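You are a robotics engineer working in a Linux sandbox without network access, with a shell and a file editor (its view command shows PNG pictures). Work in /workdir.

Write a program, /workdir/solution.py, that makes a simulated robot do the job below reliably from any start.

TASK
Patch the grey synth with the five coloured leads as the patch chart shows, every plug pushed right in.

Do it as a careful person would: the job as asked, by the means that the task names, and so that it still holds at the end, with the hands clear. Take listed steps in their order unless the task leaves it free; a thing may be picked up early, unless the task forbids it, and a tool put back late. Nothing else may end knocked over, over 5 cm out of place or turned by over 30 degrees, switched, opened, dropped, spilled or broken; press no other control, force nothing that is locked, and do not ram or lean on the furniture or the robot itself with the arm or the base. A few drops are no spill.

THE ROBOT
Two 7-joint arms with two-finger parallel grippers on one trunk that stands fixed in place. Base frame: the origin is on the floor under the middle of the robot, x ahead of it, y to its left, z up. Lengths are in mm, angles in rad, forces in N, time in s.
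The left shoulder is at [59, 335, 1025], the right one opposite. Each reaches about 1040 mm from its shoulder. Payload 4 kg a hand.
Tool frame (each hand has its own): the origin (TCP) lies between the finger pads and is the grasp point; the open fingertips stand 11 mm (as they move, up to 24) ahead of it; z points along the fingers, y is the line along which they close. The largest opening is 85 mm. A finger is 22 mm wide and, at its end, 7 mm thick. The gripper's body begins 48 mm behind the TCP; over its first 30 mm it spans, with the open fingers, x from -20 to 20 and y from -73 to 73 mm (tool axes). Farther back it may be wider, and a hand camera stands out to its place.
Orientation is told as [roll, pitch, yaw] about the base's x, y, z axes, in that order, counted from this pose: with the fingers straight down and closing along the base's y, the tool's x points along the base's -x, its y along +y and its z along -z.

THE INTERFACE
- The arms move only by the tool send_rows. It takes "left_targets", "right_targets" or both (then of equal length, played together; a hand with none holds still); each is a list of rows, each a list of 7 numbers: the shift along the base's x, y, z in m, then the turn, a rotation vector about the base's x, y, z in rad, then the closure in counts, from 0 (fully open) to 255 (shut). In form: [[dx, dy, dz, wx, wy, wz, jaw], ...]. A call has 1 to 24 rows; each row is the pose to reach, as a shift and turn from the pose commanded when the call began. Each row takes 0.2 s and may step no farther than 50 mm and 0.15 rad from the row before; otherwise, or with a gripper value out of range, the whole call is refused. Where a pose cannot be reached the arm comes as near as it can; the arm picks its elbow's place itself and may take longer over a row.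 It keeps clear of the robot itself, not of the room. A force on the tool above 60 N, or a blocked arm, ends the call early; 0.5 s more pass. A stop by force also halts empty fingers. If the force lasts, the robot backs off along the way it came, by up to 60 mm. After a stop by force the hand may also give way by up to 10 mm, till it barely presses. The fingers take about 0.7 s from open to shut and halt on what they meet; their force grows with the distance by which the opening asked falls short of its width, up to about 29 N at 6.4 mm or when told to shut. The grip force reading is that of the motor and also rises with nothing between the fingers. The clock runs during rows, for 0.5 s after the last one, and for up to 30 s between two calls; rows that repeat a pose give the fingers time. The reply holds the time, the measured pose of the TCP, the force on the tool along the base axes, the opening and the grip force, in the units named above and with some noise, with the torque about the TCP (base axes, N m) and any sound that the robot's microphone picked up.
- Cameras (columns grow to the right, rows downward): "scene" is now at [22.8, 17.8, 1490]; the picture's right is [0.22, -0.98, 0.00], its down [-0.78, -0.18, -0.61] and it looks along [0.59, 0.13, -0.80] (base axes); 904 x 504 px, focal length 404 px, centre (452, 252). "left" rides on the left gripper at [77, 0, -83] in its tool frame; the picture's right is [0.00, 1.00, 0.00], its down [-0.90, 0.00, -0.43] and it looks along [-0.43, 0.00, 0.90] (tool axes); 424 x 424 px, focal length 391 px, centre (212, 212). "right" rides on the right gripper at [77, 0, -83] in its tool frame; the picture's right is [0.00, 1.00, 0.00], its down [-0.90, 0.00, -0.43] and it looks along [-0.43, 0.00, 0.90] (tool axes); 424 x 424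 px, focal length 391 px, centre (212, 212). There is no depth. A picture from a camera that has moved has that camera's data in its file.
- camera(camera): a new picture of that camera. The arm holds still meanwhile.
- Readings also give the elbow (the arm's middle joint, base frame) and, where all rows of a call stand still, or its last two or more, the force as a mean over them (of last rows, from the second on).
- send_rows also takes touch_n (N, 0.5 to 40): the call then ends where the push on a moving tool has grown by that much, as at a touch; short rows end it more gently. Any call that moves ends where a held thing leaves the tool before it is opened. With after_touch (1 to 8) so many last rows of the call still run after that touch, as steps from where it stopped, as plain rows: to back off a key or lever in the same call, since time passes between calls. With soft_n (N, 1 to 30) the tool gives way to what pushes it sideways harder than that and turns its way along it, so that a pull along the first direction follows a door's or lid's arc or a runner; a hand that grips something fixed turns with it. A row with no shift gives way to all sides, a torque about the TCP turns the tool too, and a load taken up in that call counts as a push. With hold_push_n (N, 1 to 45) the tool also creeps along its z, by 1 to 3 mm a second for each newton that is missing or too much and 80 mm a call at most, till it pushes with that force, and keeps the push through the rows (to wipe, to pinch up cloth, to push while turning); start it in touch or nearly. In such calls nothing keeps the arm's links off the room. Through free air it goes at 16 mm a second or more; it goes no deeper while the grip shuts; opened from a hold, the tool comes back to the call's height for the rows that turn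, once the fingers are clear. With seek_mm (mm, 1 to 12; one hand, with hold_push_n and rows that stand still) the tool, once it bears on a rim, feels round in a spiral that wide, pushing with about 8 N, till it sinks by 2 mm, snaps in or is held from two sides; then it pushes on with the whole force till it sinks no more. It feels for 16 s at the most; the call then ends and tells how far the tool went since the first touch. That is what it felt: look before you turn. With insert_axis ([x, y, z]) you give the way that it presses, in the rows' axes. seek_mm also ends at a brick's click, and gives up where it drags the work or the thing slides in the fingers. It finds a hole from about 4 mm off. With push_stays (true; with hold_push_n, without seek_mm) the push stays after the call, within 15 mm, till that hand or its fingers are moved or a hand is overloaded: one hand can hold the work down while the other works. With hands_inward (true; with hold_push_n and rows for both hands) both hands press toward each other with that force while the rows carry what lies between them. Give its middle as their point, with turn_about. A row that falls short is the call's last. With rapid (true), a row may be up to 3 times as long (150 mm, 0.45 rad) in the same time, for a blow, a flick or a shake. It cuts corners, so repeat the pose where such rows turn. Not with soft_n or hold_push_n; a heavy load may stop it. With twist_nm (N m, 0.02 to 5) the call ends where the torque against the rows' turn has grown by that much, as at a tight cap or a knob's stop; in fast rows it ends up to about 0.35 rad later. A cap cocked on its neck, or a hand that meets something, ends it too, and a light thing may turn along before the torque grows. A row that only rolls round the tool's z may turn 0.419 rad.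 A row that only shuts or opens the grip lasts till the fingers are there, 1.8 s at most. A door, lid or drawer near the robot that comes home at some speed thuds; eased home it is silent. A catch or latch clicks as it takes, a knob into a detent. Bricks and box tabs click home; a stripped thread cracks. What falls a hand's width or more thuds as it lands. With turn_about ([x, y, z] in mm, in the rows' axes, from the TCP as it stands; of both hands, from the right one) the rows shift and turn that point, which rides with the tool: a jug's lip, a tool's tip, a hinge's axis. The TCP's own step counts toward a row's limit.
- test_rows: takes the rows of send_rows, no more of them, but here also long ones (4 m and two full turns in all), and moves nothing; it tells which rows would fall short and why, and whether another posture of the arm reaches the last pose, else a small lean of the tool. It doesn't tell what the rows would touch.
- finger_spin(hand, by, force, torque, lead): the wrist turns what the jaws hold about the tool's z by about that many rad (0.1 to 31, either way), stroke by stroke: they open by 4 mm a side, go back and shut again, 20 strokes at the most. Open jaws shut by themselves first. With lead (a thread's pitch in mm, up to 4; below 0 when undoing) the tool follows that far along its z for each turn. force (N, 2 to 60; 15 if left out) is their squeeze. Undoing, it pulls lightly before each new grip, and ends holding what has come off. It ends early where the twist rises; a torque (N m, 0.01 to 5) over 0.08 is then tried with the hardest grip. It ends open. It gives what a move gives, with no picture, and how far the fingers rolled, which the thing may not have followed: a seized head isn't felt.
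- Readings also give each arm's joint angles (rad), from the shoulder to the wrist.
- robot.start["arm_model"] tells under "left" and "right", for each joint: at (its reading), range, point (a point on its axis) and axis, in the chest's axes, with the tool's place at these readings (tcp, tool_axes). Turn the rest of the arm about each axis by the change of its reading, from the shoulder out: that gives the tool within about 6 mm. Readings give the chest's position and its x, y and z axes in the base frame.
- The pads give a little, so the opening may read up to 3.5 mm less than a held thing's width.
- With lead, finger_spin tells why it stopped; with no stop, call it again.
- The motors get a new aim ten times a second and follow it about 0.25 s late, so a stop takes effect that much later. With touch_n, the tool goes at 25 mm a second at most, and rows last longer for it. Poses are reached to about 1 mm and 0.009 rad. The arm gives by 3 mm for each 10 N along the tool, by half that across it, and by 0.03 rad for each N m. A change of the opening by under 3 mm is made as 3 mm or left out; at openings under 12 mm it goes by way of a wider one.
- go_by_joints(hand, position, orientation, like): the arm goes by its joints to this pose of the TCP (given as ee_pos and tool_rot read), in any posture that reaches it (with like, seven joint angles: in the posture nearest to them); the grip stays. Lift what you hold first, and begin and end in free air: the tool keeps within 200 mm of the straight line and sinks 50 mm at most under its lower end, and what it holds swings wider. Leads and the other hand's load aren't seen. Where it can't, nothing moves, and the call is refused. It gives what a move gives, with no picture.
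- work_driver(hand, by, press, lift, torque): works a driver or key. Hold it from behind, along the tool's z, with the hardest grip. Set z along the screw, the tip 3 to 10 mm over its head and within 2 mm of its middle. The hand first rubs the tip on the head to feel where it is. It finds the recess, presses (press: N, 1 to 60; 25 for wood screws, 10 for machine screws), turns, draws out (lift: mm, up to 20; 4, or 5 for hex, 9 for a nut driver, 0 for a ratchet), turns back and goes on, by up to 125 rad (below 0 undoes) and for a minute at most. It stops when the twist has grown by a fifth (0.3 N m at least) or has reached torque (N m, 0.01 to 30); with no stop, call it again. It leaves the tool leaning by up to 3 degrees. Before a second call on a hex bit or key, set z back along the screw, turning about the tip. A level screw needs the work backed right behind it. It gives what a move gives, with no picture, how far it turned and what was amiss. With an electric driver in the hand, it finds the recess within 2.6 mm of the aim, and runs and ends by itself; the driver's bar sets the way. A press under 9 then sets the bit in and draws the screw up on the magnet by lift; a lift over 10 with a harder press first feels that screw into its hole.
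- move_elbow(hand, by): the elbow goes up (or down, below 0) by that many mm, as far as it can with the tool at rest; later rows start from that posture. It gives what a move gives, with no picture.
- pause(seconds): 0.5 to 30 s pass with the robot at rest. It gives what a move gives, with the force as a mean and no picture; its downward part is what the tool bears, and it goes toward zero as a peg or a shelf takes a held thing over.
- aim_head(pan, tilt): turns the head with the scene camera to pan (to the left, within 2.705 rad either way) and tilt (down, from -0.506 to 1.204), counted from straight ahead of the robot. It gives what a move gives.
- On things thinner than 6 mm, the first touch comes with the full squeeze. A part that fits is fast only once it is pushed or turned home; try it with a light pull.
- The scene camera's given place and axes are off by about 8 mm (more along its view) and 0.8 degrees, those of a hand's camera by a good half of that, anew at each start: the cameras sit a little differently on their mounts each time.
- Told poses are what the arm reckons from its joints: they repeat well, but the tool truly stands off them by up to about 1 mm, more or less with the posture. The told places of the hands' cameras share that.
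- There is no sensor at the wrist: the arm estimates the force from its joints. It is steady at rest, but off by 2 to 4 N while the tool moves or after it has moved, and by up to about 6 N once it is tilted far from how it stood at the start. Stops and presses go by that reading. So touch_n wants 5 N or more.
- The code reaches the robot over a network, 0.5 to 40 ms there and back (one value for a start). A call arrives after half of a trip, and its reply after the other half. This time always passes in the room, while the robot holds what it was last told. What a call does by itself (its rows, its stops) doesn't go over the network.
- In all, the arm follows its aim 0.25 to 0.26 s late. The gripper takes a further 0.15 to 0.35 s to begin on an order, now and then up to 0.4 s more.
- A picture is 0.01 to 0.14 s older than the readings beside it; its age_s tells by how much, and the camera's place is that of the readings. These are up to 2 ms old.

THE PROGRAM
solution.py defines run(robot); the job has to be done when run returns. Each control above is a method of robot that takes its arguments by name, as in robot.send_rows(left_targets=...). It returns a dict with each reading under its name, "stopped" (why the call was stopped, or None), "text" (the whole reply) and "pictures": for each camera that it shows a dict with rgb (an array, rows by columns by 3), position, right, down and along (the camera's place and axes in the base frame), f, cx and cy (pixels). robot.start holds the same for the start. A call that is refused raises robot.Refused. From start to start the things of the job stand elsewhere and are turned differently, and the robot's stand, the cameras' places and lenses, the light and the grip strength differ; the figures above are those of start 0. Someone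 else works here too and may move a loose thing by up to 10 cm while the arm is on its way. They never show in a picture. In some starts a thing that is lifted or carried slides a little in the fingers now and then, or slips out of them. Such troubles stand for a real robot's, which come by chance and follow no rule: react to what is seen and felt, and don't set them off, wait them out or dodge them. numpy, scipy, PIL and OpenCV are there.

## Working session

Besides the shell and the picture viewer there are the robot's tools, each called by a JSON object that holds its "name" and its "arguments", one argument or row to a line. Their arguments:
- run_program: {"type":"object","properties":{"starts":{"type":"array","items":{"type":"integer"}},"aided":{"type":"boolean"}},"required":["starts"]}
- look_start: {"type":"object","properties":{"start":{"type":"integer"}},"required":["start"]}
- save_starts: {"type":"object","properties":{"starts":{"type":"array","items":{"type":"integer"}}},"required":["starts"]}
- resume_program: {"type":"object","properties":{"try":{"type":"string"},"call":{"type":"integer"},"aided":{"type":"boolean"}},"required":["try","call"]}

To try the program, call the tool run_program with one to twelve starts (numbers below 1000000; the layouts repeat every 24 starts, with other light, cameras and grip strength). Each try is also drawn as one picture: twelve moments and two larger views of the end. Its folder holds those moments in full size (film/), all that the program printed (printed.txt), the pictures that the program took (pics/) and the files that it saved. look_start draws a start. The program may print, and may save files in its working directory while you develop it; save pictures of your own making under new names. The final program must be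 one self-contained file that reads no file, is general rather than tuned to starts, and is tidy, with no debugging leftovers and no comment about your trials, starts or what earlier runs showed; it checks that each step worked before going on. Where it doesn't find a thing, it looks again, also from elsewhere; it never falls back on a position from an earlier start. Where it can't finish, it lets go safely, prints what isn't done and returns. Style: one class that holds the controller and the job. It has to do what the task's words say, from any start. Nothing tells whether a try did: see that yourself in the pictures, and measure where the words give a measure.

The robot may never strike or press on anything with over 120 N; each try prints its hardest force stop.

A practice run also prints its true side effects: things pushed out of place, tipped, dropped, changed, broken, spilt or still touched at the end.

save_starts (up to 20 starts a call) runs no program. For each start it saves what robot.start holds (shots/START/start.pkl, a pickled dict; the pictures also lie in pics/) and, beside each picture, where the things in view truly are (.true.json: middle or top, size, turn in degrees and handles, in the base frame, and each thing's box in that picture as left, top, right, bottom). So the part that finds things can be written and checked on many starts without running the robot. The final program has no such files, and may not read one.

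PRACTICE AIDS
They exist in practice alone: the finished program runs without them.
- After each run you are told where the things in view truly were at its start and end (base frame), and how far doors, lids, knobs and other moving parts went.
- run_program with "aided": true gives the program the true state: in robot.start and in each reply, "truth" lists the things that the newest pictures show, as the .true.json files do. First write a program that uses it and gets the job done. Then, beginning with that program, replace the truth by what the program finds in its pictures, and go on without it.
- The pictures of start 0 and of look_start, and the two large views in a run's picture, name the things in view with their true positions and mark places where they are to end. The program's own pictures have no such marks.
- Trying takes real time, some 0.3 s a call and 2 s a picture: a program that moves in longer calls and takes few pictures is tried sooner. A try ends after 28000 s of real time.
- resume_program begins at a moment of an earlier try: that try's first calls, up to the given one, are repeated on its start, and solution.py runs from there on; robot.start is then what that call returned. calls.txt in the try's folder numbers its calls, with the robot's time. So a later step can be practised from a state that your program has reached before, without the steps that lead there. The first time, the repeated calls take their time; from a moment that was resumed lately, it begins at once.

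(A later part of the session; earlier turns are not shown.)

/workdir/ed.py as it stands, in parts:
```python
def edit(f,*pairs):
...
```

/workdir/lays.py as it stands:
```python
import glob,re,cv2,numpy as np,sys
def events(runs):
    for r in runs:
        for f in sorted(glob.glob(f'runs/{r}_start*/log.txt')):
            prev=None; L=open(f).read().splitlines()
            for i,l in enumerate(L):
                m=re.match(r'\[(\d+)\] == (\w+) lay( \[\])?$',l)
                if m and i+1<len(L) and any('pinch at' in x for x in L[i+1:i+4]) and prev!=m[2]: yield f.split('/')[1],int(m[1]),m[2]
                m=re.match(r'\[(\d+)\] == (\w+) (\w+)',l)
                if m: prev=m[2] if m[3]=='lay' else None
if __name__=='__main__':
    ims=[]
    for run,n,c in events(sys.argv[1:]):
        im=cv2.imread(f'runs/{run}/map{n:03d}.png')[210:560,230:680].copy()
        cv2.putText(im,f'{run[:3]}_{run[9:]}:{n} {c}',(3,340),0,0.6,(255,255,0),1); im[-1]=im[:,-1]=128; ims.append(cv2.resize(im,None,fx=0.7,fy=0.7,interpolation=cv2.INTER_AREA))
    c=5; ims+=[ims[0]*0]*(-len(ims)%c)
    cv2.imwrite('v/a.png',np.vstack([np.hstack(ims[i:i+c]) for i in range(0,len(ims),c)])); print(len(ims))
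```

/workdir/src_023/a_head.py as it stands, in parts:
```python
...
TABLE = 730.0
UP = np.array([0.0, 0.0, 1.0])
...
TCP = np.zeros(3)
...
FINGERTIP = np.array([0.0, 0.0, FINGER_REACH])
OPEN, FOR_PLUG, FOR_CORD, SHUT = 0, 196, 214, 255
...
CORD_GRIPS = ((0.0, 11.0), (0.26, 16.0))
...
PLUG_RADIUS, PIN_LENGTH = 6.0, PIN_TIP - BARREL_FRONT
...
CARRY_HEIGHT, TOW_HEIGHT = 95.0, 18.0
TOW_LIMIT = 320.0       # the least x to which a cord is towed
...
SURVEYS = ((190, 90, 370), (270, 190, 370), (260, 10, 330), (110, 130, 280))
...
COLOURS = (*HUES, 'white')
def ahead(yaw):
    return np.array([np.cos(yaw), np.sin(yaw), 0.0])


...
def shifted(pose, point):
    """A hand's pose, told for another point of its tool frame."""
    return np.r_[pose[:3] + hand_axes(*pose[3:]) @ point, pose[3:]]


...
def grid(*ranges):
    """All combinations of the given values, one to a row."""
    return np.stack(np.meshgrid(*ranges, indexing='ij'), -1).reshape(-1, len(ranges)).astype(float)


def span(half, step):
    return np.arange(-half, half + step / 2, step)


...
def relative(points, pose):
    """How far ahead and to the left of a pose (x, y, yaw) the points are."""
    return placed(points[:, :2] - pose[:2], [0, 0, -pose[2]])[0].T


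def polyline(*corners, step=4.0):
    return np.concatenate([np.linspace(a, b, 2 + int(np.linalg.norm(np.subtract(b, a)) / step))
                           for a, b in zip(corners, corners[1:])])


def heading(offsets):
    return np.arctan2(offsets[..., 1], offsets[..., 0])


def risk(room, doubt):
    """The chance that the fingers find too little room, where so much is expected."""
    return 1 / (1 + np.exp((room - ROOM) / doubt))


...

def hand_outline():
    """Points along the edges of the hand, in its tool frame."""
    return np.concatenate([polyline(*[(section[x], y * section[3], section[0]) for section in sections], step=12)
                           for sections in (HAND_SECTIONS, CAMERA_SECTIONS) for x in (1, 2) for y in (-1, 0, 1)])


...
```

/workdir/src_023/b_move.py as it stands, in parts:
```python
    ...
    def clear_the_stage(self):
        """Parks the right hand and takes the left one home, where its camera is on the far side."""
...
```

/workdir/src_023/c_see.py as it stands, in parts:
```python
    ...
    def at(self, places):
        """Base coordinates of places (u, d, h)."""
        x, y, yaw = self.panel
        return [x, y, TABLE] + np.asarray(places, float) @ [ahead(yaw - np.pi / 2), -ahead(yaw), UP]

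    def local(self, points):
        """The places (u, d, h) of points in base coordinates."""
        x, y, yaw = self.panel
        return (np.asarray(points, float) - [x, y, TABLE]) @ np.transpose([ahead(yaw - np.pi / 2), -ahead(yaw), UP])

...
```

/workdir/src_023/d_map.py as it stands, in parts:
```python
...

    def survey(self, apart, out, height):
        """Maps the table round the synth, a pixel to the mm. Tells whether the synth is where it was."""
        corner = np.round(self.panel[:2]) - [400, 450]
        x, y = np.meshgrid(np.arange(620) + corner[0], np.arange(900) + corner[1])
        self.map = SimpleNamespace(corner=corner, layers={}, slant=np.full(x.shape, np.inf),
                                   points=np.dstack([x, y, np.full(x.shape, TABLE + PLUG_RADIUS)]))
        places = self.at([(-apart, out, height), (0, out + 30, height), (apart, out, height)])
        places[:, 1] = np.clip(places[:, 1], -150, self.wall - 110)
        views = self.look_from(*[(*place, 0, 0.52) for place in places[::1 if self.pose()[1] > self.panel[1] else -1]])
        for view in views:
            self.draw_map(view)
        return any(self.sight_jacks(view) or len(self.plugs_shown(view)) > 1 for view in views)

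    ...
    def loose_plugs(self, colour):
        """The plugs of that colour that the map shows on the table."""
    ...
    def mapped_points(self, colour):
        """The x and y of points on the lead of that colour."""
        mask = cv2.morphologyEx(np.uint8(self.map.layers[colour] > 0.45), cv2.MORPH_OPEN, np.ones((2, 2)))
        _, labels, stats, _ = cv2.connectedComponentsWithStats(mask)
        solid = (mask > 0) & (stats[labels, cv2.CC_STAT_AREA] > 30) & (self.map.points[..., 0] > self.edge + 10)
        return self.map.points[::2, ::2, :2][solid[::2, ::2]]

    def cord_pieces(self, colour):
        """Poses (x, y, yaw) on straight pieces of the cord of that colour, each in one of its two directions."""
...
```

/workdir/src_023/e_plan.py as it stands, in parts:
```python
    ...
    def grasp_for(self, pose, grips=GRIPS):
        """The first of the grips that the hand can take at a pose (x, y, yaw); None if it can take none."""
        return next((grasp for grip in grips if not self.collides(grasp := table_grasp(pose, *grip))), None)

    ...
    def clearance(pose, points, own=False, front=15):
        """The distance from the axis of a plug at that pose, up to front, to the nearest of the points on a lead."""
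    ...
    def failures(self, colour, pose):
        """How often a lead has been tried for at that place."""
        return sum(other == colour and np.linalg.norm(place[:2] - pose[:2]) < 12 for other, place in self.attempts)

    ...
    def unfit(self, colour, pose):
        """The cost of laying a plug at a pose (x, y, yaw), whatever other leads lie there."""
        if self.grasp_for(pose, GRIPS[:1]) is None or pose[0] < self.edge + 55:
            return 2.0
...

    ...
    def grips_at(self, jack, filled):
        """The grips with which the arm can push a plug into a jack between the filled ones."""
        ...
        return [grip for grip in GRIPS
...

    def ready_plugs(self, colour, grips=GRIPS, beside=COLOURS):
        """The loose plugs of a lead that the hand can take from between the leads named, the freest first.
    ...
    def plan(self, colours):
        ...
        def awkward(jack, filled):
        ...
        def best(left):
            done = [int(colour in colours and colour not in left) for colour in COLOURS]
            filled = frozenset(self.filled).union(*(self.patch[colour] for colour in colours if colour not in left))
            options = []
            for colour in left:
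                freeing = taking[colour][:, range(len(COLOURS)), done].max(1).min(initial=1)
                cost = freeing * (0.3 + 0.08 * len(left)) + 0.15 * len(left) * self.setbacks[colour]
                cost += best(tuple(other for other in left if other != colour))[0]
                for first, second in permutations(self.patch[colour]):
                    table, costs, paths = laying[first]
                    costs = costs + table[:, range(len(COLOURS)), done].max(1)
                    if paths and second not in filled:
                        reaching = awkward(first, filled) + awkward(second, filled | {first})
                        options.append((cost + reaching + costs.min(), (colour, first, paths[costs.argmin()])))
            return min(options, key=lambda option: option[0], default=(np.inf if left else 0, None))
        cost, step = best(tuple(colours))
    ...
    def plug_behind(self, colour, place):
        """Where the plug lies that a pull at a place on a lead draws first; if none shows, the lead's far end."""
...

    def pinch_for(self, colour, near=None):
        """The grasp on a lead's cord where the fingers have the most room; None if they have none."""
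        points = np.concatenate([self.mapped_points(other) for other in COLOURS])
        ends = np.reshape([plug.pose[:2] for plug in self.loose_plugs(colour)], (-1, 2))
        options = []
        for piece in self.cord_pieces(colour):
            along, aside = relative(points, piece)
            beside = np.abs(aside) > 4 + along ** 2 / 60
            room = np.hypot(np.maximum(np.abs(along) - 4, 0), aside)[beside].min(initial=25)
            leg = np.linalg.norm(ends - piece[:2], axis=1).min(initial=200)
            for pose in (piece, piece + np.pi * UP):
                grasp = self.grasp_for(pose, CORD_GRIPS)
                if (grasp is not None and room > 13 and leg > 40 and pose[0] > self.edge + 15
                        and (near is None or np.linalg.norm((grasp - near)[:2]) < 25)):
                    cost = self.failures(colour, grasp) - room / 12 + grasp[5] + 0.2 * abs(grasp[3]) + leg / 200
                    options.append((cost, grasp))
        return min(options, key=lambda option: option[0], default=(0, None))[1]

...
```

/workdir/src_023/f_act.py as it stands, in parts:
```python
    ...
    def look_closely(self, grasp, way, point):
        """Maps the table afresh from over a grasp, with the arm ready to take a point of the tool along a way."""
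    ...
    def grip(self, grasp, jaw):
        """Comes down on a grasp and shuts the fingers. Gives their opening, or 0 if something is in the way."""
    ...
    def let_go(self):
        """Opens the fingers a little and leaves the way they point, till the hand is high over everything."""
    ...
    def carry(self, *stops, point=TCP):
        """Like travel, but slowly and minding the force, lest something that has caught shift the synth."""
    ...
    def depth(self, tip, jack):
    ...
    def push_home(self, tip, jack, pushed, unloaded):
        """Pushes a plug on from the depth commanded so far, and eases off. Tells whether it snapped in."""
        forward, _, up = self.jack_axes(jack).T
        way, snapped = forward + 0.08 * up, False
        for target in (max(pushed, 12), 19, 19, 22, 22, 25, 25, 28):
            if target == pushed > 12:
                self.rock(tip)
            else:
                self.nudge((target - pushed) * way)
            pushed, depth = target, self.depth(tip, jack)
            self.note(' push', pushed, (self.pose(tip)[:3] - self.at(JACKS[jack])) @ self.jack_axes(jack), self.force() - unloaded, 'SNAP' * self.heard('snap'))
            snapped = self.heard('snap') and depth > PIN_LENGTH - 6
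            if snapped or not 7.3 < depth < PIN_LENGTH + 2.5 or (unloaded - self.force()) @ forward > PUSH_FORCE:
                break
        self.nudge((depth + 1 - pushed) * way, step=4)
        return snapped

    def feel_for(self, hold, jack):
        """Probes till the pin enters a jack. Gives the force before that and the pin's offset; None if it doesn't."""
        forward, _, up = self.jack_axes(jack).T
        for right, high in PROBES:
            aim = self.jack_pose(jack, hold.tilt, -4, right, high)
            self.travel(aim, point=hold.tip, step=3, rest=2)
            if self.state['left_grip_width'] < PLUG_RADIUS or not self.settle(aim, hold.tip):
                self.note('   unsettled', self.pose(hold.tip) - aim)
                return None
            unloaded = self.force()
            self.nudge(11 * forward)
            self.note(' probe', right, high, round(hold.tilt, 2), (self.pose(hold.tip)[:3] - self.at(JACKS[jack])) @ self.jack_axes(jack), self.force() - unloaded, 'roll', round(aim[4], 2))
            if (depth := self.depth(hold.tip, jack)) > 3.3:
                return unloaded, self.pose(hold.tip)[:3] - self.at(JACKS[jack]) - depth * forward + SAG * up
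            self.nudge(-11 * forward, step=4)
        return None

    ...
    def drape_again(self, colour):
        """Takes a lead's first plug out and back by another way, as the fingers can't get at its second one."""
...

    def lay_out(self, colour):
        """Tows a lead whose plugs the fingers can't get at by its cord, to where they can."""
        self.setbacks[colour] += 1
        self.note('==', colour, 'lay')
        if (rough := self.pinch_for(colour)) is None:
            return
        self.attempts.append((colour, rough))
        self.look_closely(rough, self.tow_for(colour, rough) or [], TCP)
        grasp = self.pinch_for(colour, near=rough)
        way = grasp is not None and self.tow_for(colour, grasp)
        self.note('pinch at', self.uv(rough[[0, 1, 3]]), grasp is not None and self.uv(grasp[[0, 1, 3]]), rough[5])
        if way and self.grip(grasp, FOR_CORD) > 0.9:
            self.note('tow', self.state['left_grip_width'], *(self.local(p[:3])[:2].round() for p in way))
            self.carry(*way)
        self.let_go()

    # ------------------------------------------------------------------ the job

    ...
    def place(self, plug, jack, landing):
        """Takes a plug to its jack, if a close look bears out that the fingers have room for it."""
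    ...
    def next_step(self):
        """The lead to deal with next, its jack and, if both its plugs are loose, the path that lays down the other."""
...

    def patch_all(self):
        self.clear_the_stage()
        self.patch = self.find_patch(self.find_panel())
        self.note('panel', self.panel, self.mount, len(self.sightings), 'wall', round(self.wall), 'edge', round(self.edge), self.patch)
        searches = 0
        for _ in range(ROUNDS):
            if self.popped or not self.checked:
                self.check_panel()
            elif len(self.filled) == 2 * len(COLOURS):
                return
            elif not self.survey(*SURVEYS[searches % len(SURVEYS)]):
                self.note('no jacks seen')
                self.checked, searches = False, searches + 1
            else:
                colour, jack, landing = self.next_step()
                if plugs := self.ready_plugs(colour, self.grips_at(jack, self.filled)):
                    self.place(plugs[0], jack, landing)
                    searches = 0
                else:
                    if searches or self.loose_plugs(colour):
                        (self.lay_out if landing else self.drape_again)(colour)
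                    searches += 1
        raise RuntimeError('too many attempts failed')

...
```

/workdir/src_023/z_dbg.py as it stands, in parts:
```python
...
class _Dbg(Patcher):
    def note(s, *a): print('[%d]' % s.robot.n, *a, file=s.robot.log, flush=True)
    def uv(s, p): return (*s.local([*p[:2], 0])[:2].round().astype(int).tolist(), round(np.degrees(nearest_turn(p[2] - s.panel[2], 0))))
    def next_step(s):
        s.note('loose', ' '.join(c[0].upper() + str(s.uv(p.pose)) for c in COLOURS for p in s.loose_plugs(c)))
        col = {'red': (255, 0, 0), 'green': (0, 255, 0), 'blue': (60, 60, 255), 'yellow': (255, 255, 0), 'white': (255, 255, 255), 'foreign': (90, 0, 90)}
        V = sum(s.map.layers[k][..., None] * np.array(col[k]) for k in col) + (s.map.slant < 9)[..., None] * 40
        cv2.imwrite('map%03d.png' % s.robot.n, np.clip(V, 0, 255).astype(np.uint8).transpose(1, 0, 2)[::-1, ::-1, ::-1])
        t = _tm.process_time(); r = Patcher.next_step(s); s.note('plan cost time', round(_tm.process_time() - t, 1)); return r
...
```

```bash
cd /workdir && cat ed.py; cat t_tow.py; grep -n "towed\|KDTree\|FINGERTIP\|HANG" src/*.py | cut -c1-140
```

```text
def edit(f,*pairs):
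    s=open('/workdir/src/'+f).read()
    for a,b in pairs:
        if isinstance(a,tuple):
            i=s.index(a[0]); j=s.index(a[1],i) if a[1] else len(s); s=s[:i]+b+s[j:]
        else:
            assert s.count(a)==1,(f,a,s.count(a)); s=s.replace(a,b)
    open('/workdir/src/'+f,'w').write(s)
import lays,rec,t_plan,io,sys,time,solution,cv2
from solution import *
import multiprocessing as mp
def work(e):
    run,n,c=e
    R=rec.load(run); ns=[k for k in R if k<=n][-3:]
    o=sys.stdout; sys.stdout=io.StringIO(); p=t_plan.build(R,ns); sys.stdout=o
    t=time.time(); g=p.pinch_for(c); way=g is not None and p.tow_for(c,g)
    im=cv2.imread(f'runs/{run}/map{n:03d}.png'); H,W=im.shape[:2]
    px=lambda q:(int(W-1-(q[1]-p.map.corner[1])),int(H-1-(q[0]-p.map.corner[0])))
    cv2.line(im,px((p.edge,-400)),px((p.edge,700)),(90,90,160),1); cv2.line(im,px((0,p.wall)),px((999,p.wall)),(90,90,160),1)
    if way:
        pin=shifted(g,FINGERTIP)[:2]; plug=p.plug_behind(c,pin); tw=(plug-pin)/np.linalg.norm(plug-pin)
        C=[shifted(w,FINGERTIP)[:2] for w in way]; tr=polyline(*C,step=10); P=towed(plug,tr+20*tw)
        cv2.polylines(im,[np.int32([px(q) for q in C])],False,(255,255,0),1); cv2.polylines(im,[np.int32([px(q) for q in P])],False,(255,0,255),1)
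        cv2.circle(im,px(pin),6,(255,255,0),2); cv2.line(im,px(P[-1,:2]-17*ahead(P[-1,2])[:2]),px(P[-1,:2]+20*ahead(P[-1,2])[:2]),(255,0,255),9)
    im=im[210:600,130:780].copy(); cv2.putText(im,f'{run[:3]}_{run[9:]}:{n} {c} {time.time()-t:.1f}s',(3,380),0,0.7,(255,255,0),1); im[-1]=im[:,-1]=128
    return cv2.resize(im,None,fx=0.55,fy=0.55,interpolation=cv2.INTER_AREA)
if __name__=='__main__':
    with mp.Pool(2) as P: ims=P.map(work,list(lays.events(sys.argv[1:]))[:25])
    c=5; ims+=[ims[0]*0]*(-len(ims)%c)
    cv2.imwrite('v/a.png',np.vstack([np.hstack(ims[i:i+c]) for i in range(0,len(ims),c)]))
src/a_head.py:16:from scipy.spatial import KDTree
src/a_head.py:26:FINGERTIP = np.array([0.0, 0.0, FINGER_REACH])
src/a_head.py:55:HANG_HEIGHT, HANG_TILT = 360.0, 0.5
src/a_head.py:56:HANGS_BEHIND, HANGS_BELOW = 85.0, 315.0
src/a_head.py:60:TOW_LIMIT = 320.0       # the least x to which a cord is towed
src/a_head.py:145:def towed(place, track):
src/e_plan.py:50:    def facing(self, u, d, h, tilt=HANG_TILT):
src/e_plan.py:75:            over = d - HANGS_BEHIND
src/e_plan.py:76:            path = [self.facing(u, over, HANG_HEIGHT), self.facing(u - side * 10, over, HANGS_BELOW - 12),
src/e_plan.py:77:                    self.facing((u + home) / 2 - side * 10, (over + 50) / 2, HANGS_BELOW - 90)]
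src/e_plan.py:178:        points, tree = np.r_[others, self.mapped_points(colour)], KDTree(others)
src/e_plan.py:179:        pinch = shifted(grasp, FINGERTIP)[:2]
src/e_plan.py:188:            poses = towed(plug, track + 20 * toward)      # the cord is stiff where it leaves the fingers
src/f_act.py:51:        top = self.at([u, np.clip(d, 100, 130), HANG_HEIGHT])
src/f_act.py:53:        return [np.r_[start[:2], TABLE + CARRY_HEIGHT, start[3:]], np.r_[top, 0, 0, HANG_TILT]]
```

```bash
cd /workdir && cat > e24.py <<'EOF'
from ed import edit
edit('a_head.py',
 (('def towed(place, track):','def hand_outline'),'''def unit(vector):
    return vector / np.linalg.norm(vector)


'''))
edit('e_plan.py',
 (('    def pinch_for(self',None),'''    def outward(self, colour, place, yaw):
        """The direction, square to a piece of a lead's cord, away from the rest of the lead."""
        left = ahead(yaw + np.pi / 2)[:2]
        return left if (place[:2] - self.mapped_points(colour).mean(0)) @ left > 0 else -left

    def pinches(self, colour, near=None):
        """For each leg of a lead: the cost and the grasp of the pinch on its cord where the fingers have most room."""
        points = np.concatenate([self.mapped_points(other) for other in COLOURS])
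        ends = np.reshape([plug.pose[:2] for plug in self.loose_plugs(colour)], (-1, 2))
        legs = {}
        for piece in self.cord_pieces(colour):
            along, aside = relative(points, piece)
            beside = np.abs(aside) > 4 + along ** 2 / 60
            room = np.hypot(np.maximum(np.abs(along) - 4, 0), aside)[beside].min(initial=25)
            leg = np.linalg.norm(ends - piece[:2], axis=1).min(initial=200)
            for pose in (piece, piece + np.pi * UP):
                grasp = self.grasp_for(pose, CORD_GRIPS)
                if (grasp is not None and room > 13 and leg > 40 and pose[0] > self.edge + 15
                        and (near is None or np.linalg.norm((grasp - near)[:2]) < 25)):
                    cost = self.failures(colour, grasp) - room / 12 + grasp[5] + 0.2 * abs(grasp[3]) + leg / 200
                    legs.setdefault(self.outward(colour, piece, piece[2])[1] > 0, []).append((cost, grasp))
        return [min(options, key=first) for options in legs.values()]

    def tow_from(self, colour, grasp):
        """The cost and the hand's poses of the low tow from a pinch that is likeliest to leave a plug lying free.

        The cord is drawn back from the plug, then aside. Away from its other leg, that also parts the two plugs.
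        """
        others = np.concatenate([self.mapped_points(other) for other in COLOURS if other != colour])
        points, tree = np.r_[others, self.mapped_points(colour)], KDTree(others)
        pinch = shifted(grasp, FINGERTIP)[:2]
        leg, outward = self.plug_behind(colour, pinch) - pinch, self.outward(colour, pinch, grasp[3])
        options = []
        for back, on, out in grid((10, 40, 70, 100), span(150, 30), span(255, 30)):
            corners = pinch + np.array([(0, 0), (-back, 0), (on, out)]) @ [unit(leg), outward]
            if corners[1, 0] < min(pinch[0] - 25, TOW_LIMIT) or corners[2, 0] < self.edge + 25:
                continue
            lag = unit(unit(leg) - 0.7 * unit(corners[2] - corners[1]))       # the stiff cord trails only a little
            plug = np.r_[corners[2] + np.linalg.norm(leg) * lag, heading(lag)]
            track = polyline(*corners, step=10)
            crossings = (tree.query(np.r_[track, track + leg])[0] < 8).sum()
            cost = self.unfit(colour, plug) + 2 * risk(self.clearance(plug, points) - 10, 10)
            options.append((cost + np.clip((130 - out) / 150, 0, 0.8) + 0.02 * (crossings + len(track)), corners))
        for cost, corners in sorted(options, key=first):
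            way = [grasp + np.r_[corner - pinch, TOW_HEIGHT, 0, 0, 0] for corner in corners]
            if not any(map(self.collides, polyline(*way, step=40))):
                return cost, way
        return np.inf, None

    def tow_for(self, colour, near=None):
        """The best pinch on a lead's cord, then the hand's poses that tow it; None if there is none."""
        options = []
        for cost, grasp in self.pinches(colour, near):
            towing, way = self.tow_from(colour, grasp)
            if way:
                options.append((cost / 2 + towing, [grasp, *way]))
        return min(options, key=first, default=(0, None))[1]
'''),
 ("return min(options, key=lambda option: option[0], default=(np.inf if left else 0, None))","return min(options, key=first, default=(np.inf if left else 0, None))"),
 ("for first, second in permutations(self.patch[colour]):\n                    table, costs, paths = laying[first]","for one, two in permutations(self.patch[colour]):\n                    table, costs, paths = laying[one]"),
 ("if paths and second not in filled:\n                        reaching = awkward(first, filled) + awkward(second, filled | {first})\n                        options.append((cost + reaching + costs.min(), (colour, first, paths[costs.argmin()])))",
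  "if paths and two not in filled:\n                        reaching = awkward(one, filled) + awkward(two, filled | {one})\n                        options.append((cost + reaching + costs.min(), (colour, one, paths[costs.argmin()])))"),
)
edit('a_head.py',('def unit(vector):','''def first(option):
    return option[0]


def unit(vector):'''))
edit('f_act.py',
 (('    def lay_out(self, colour):','    # ------------------------------------------------------------------ the job'),'''    def lay_out(self, colour):
        """Tows a lead whose plugs the fingers can't get at by its cord, to where they can. Tells whether it did."""
        self.setbacks[colour] += 1
        self.note('==', colour, 'lay')
        if not (rough := self.tow_for(colour)):
            return False
        self.attempts.append((colour, rough[0]))
        self.look_closely(rough[0], rough[1:], TCP)
        way = self.tow_for(colour, near=rough[0])
        self.note('pinch at', self.uv(rough[0][[0, 1, 3]]), way and self.uv(way[0][[0, 1, 3]]), rough[0][5])
        if pinched := bool(way) and self.grip(way[0], FOR_CORD) > 0.9:
            self.note('tow', self.state['left_grip_width'], *(self.local(p[:3])[:2].round() for p in way))
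            self.carry(*way[1:])
        self.let_go()
        return pinched

'''),
 ("not 7.3 < depth <","not 6.8 < depth <"),
 ("self.depth(hold.tip, jack)) > 3.3:","self.depth(hold.tip, jack)) > 2.6:"),
 (("            elif not self.survey(*SURVEYS","        raise RuntimeError('too many"),'''            elif not self.survey(searches % len(SURVEYS)):
                self.note('no jacks seen')
                self.checked, searches = False, searches + 1
            else:
                searches = 0 if self.advance(searched=searches > 0) else searches + 1
'''),
 (("    def patch_all(self):","        self.clear_the_stage()"),'''    def advance(self, searched):
        """Does what the map calls for. Tells whether that may have moved a lead."""
        colour, jack, landing = self.next_step()
        if plugs := self.ready_plugs(colour, self.grips_at(jack, self.filled)):
            self.place(plugs[0], jack, landing)
            return True
        if not (searched or self.loose_plugs(colour)):
            return False
        if landing:
            return self.lay_out(colour)
        self.drape_again(colour)
        return True

    def patch_all(self):
'''),
)
edit('d_map.py',
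 (("    def survey(self","        places = self.at([(-apart"),'''    def survey(self, number):
        """Maps the table round the synth, a pixel to the mm. Tells whether the synth is where it was.

        The first of the surveys begins a new map; the others are drawn over it.
        """
        if number == 0:
            corner = np.round(self.panel[:2]) - [400, 450]
            x, y = np.meshgrid(np.arange(620) + corner[0], np.arange(900) + corner[1])
            self.map = SimpleNamespace(corner=corner, layers={}, slant=np.full(x.shape, np.inf),
                                       points=np.dstack([x, y, np.full(x.shape, TABLE + PLUG_RADIUS)]))
        self.map.slant += 10
        apart, out, height = SURVEYS[number]
'''))
edit('z_dbg.py',("(s.map.slant < 9)","(s.map.slant < 99)"))
EOF
PYTHONPATH=/workdir python3 e24.py && sh mk.sh && cat t_plan.py | head -30
```

```text
import numpy as np,cv2,rec,sys,time
import solution; from solution import *
GOOD={'red':(0,9),'yellow':(4,7),'green':(5,10),'blue':(3,11),'white':(6,13)}
def build(R,ns):
    p,_=rec.patcher(R[ns[-1]]); V=[rec.patcher(R[n])[1] for n in ns]
    p.__class__=solution._Dbg; p.robot=SimpleNamespace(n=999,log=sys.stdout); p.patch=GOOD
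    it=iter(V[:3]); p.look_from=lambda *a: V[:3]
    t=time.time(); print('synth ok',p.survey(*SURVEYS[0]),round(time.time()-t,1))
    for v in V[3:]: p.draw_map(v,0.3)
    return p
if __name__=='__main__':
    R=rec.load(sys.argv[1]); p=build(R,[int(a) for a in sys.argv[2:]])
    t=time.time(); plug,jack=p.next_step(); print(plug.colour,jack,p.uv(plug.pose),p.room_at(plug),round(time.time()-t,1))
    for c in COLOURS:
        for g in p.loose_plugs(c):
            r=p.room_at(g); print(c,p.uv(g.pose),round(g.score,2),round(r),(None if p.grasp_for(g.pose) is None else p.grasp_for(g.pose)[5]))
            if r<ROOM or p.grasp_for(g.pose) is None: t=time.time(); p.plan_drag(g); print(round(time.time()-t,1))
```

```bash
cd /workdir && sed -i 's/p.survey(\*SURVEYS\[0\])/p.survey(0)/' t_plan.py && python3 - <<'EOF'
s=open('t_tow.py').read()
s=s.replace("g=p.pinch_for(c); way=g is not None and p.tow_for(c,g)","way=p.tow_for(c); g=way and way[0]")
i=s.index("        C=[shifted"); j=s.index("        cv2.circle(im")
s=s[:i]+"""        C=[shifted(w,FINGERTIP)[:2] for w in way[1:]]; lag=unit(tw-0.7*unit(C[2]-C[1])); P=np.array([[*(C[2]+np.linalg.norm(plug-pin)*lag),heading(lag)]])
        cv2.polylines(im,[np.int32([px(q) for q in C])],False,(255,255,0),1)
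"""+s[j:]
s=s.replace("[:25]","[:20]")
open('t_tow.py','w').write(s)
EOF
time python3 t_tow.py 023 021 020
```

```text
real	0m16.235s
user	0m27.707s
sys	0m0.867s
```

View /workdir/v/a.png

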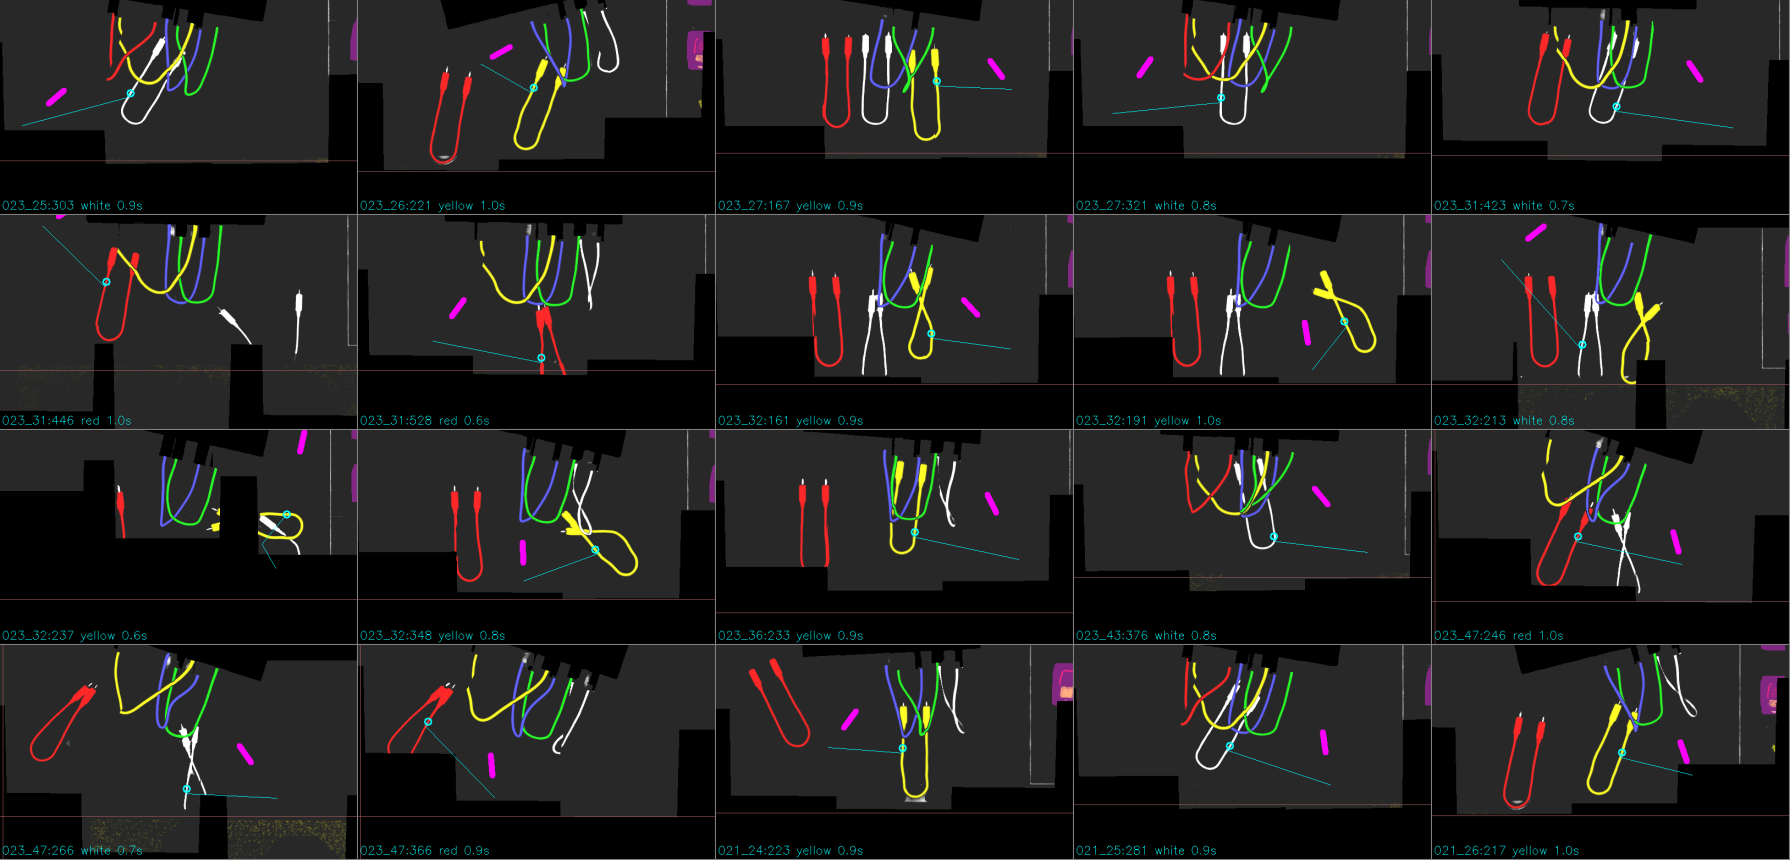

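```bash
cd /workdir && sed -i 's/grid((10, 40, 70, 100), span(150, 30), span(255, 30))/grid((10, 40, 70, 100), range(-150, 61, 30), span(255, 30))/' src/e_plan.py && sh mk.sh && rm -rf src_024 && cp -r src src_024
```

```text
(no output)
```

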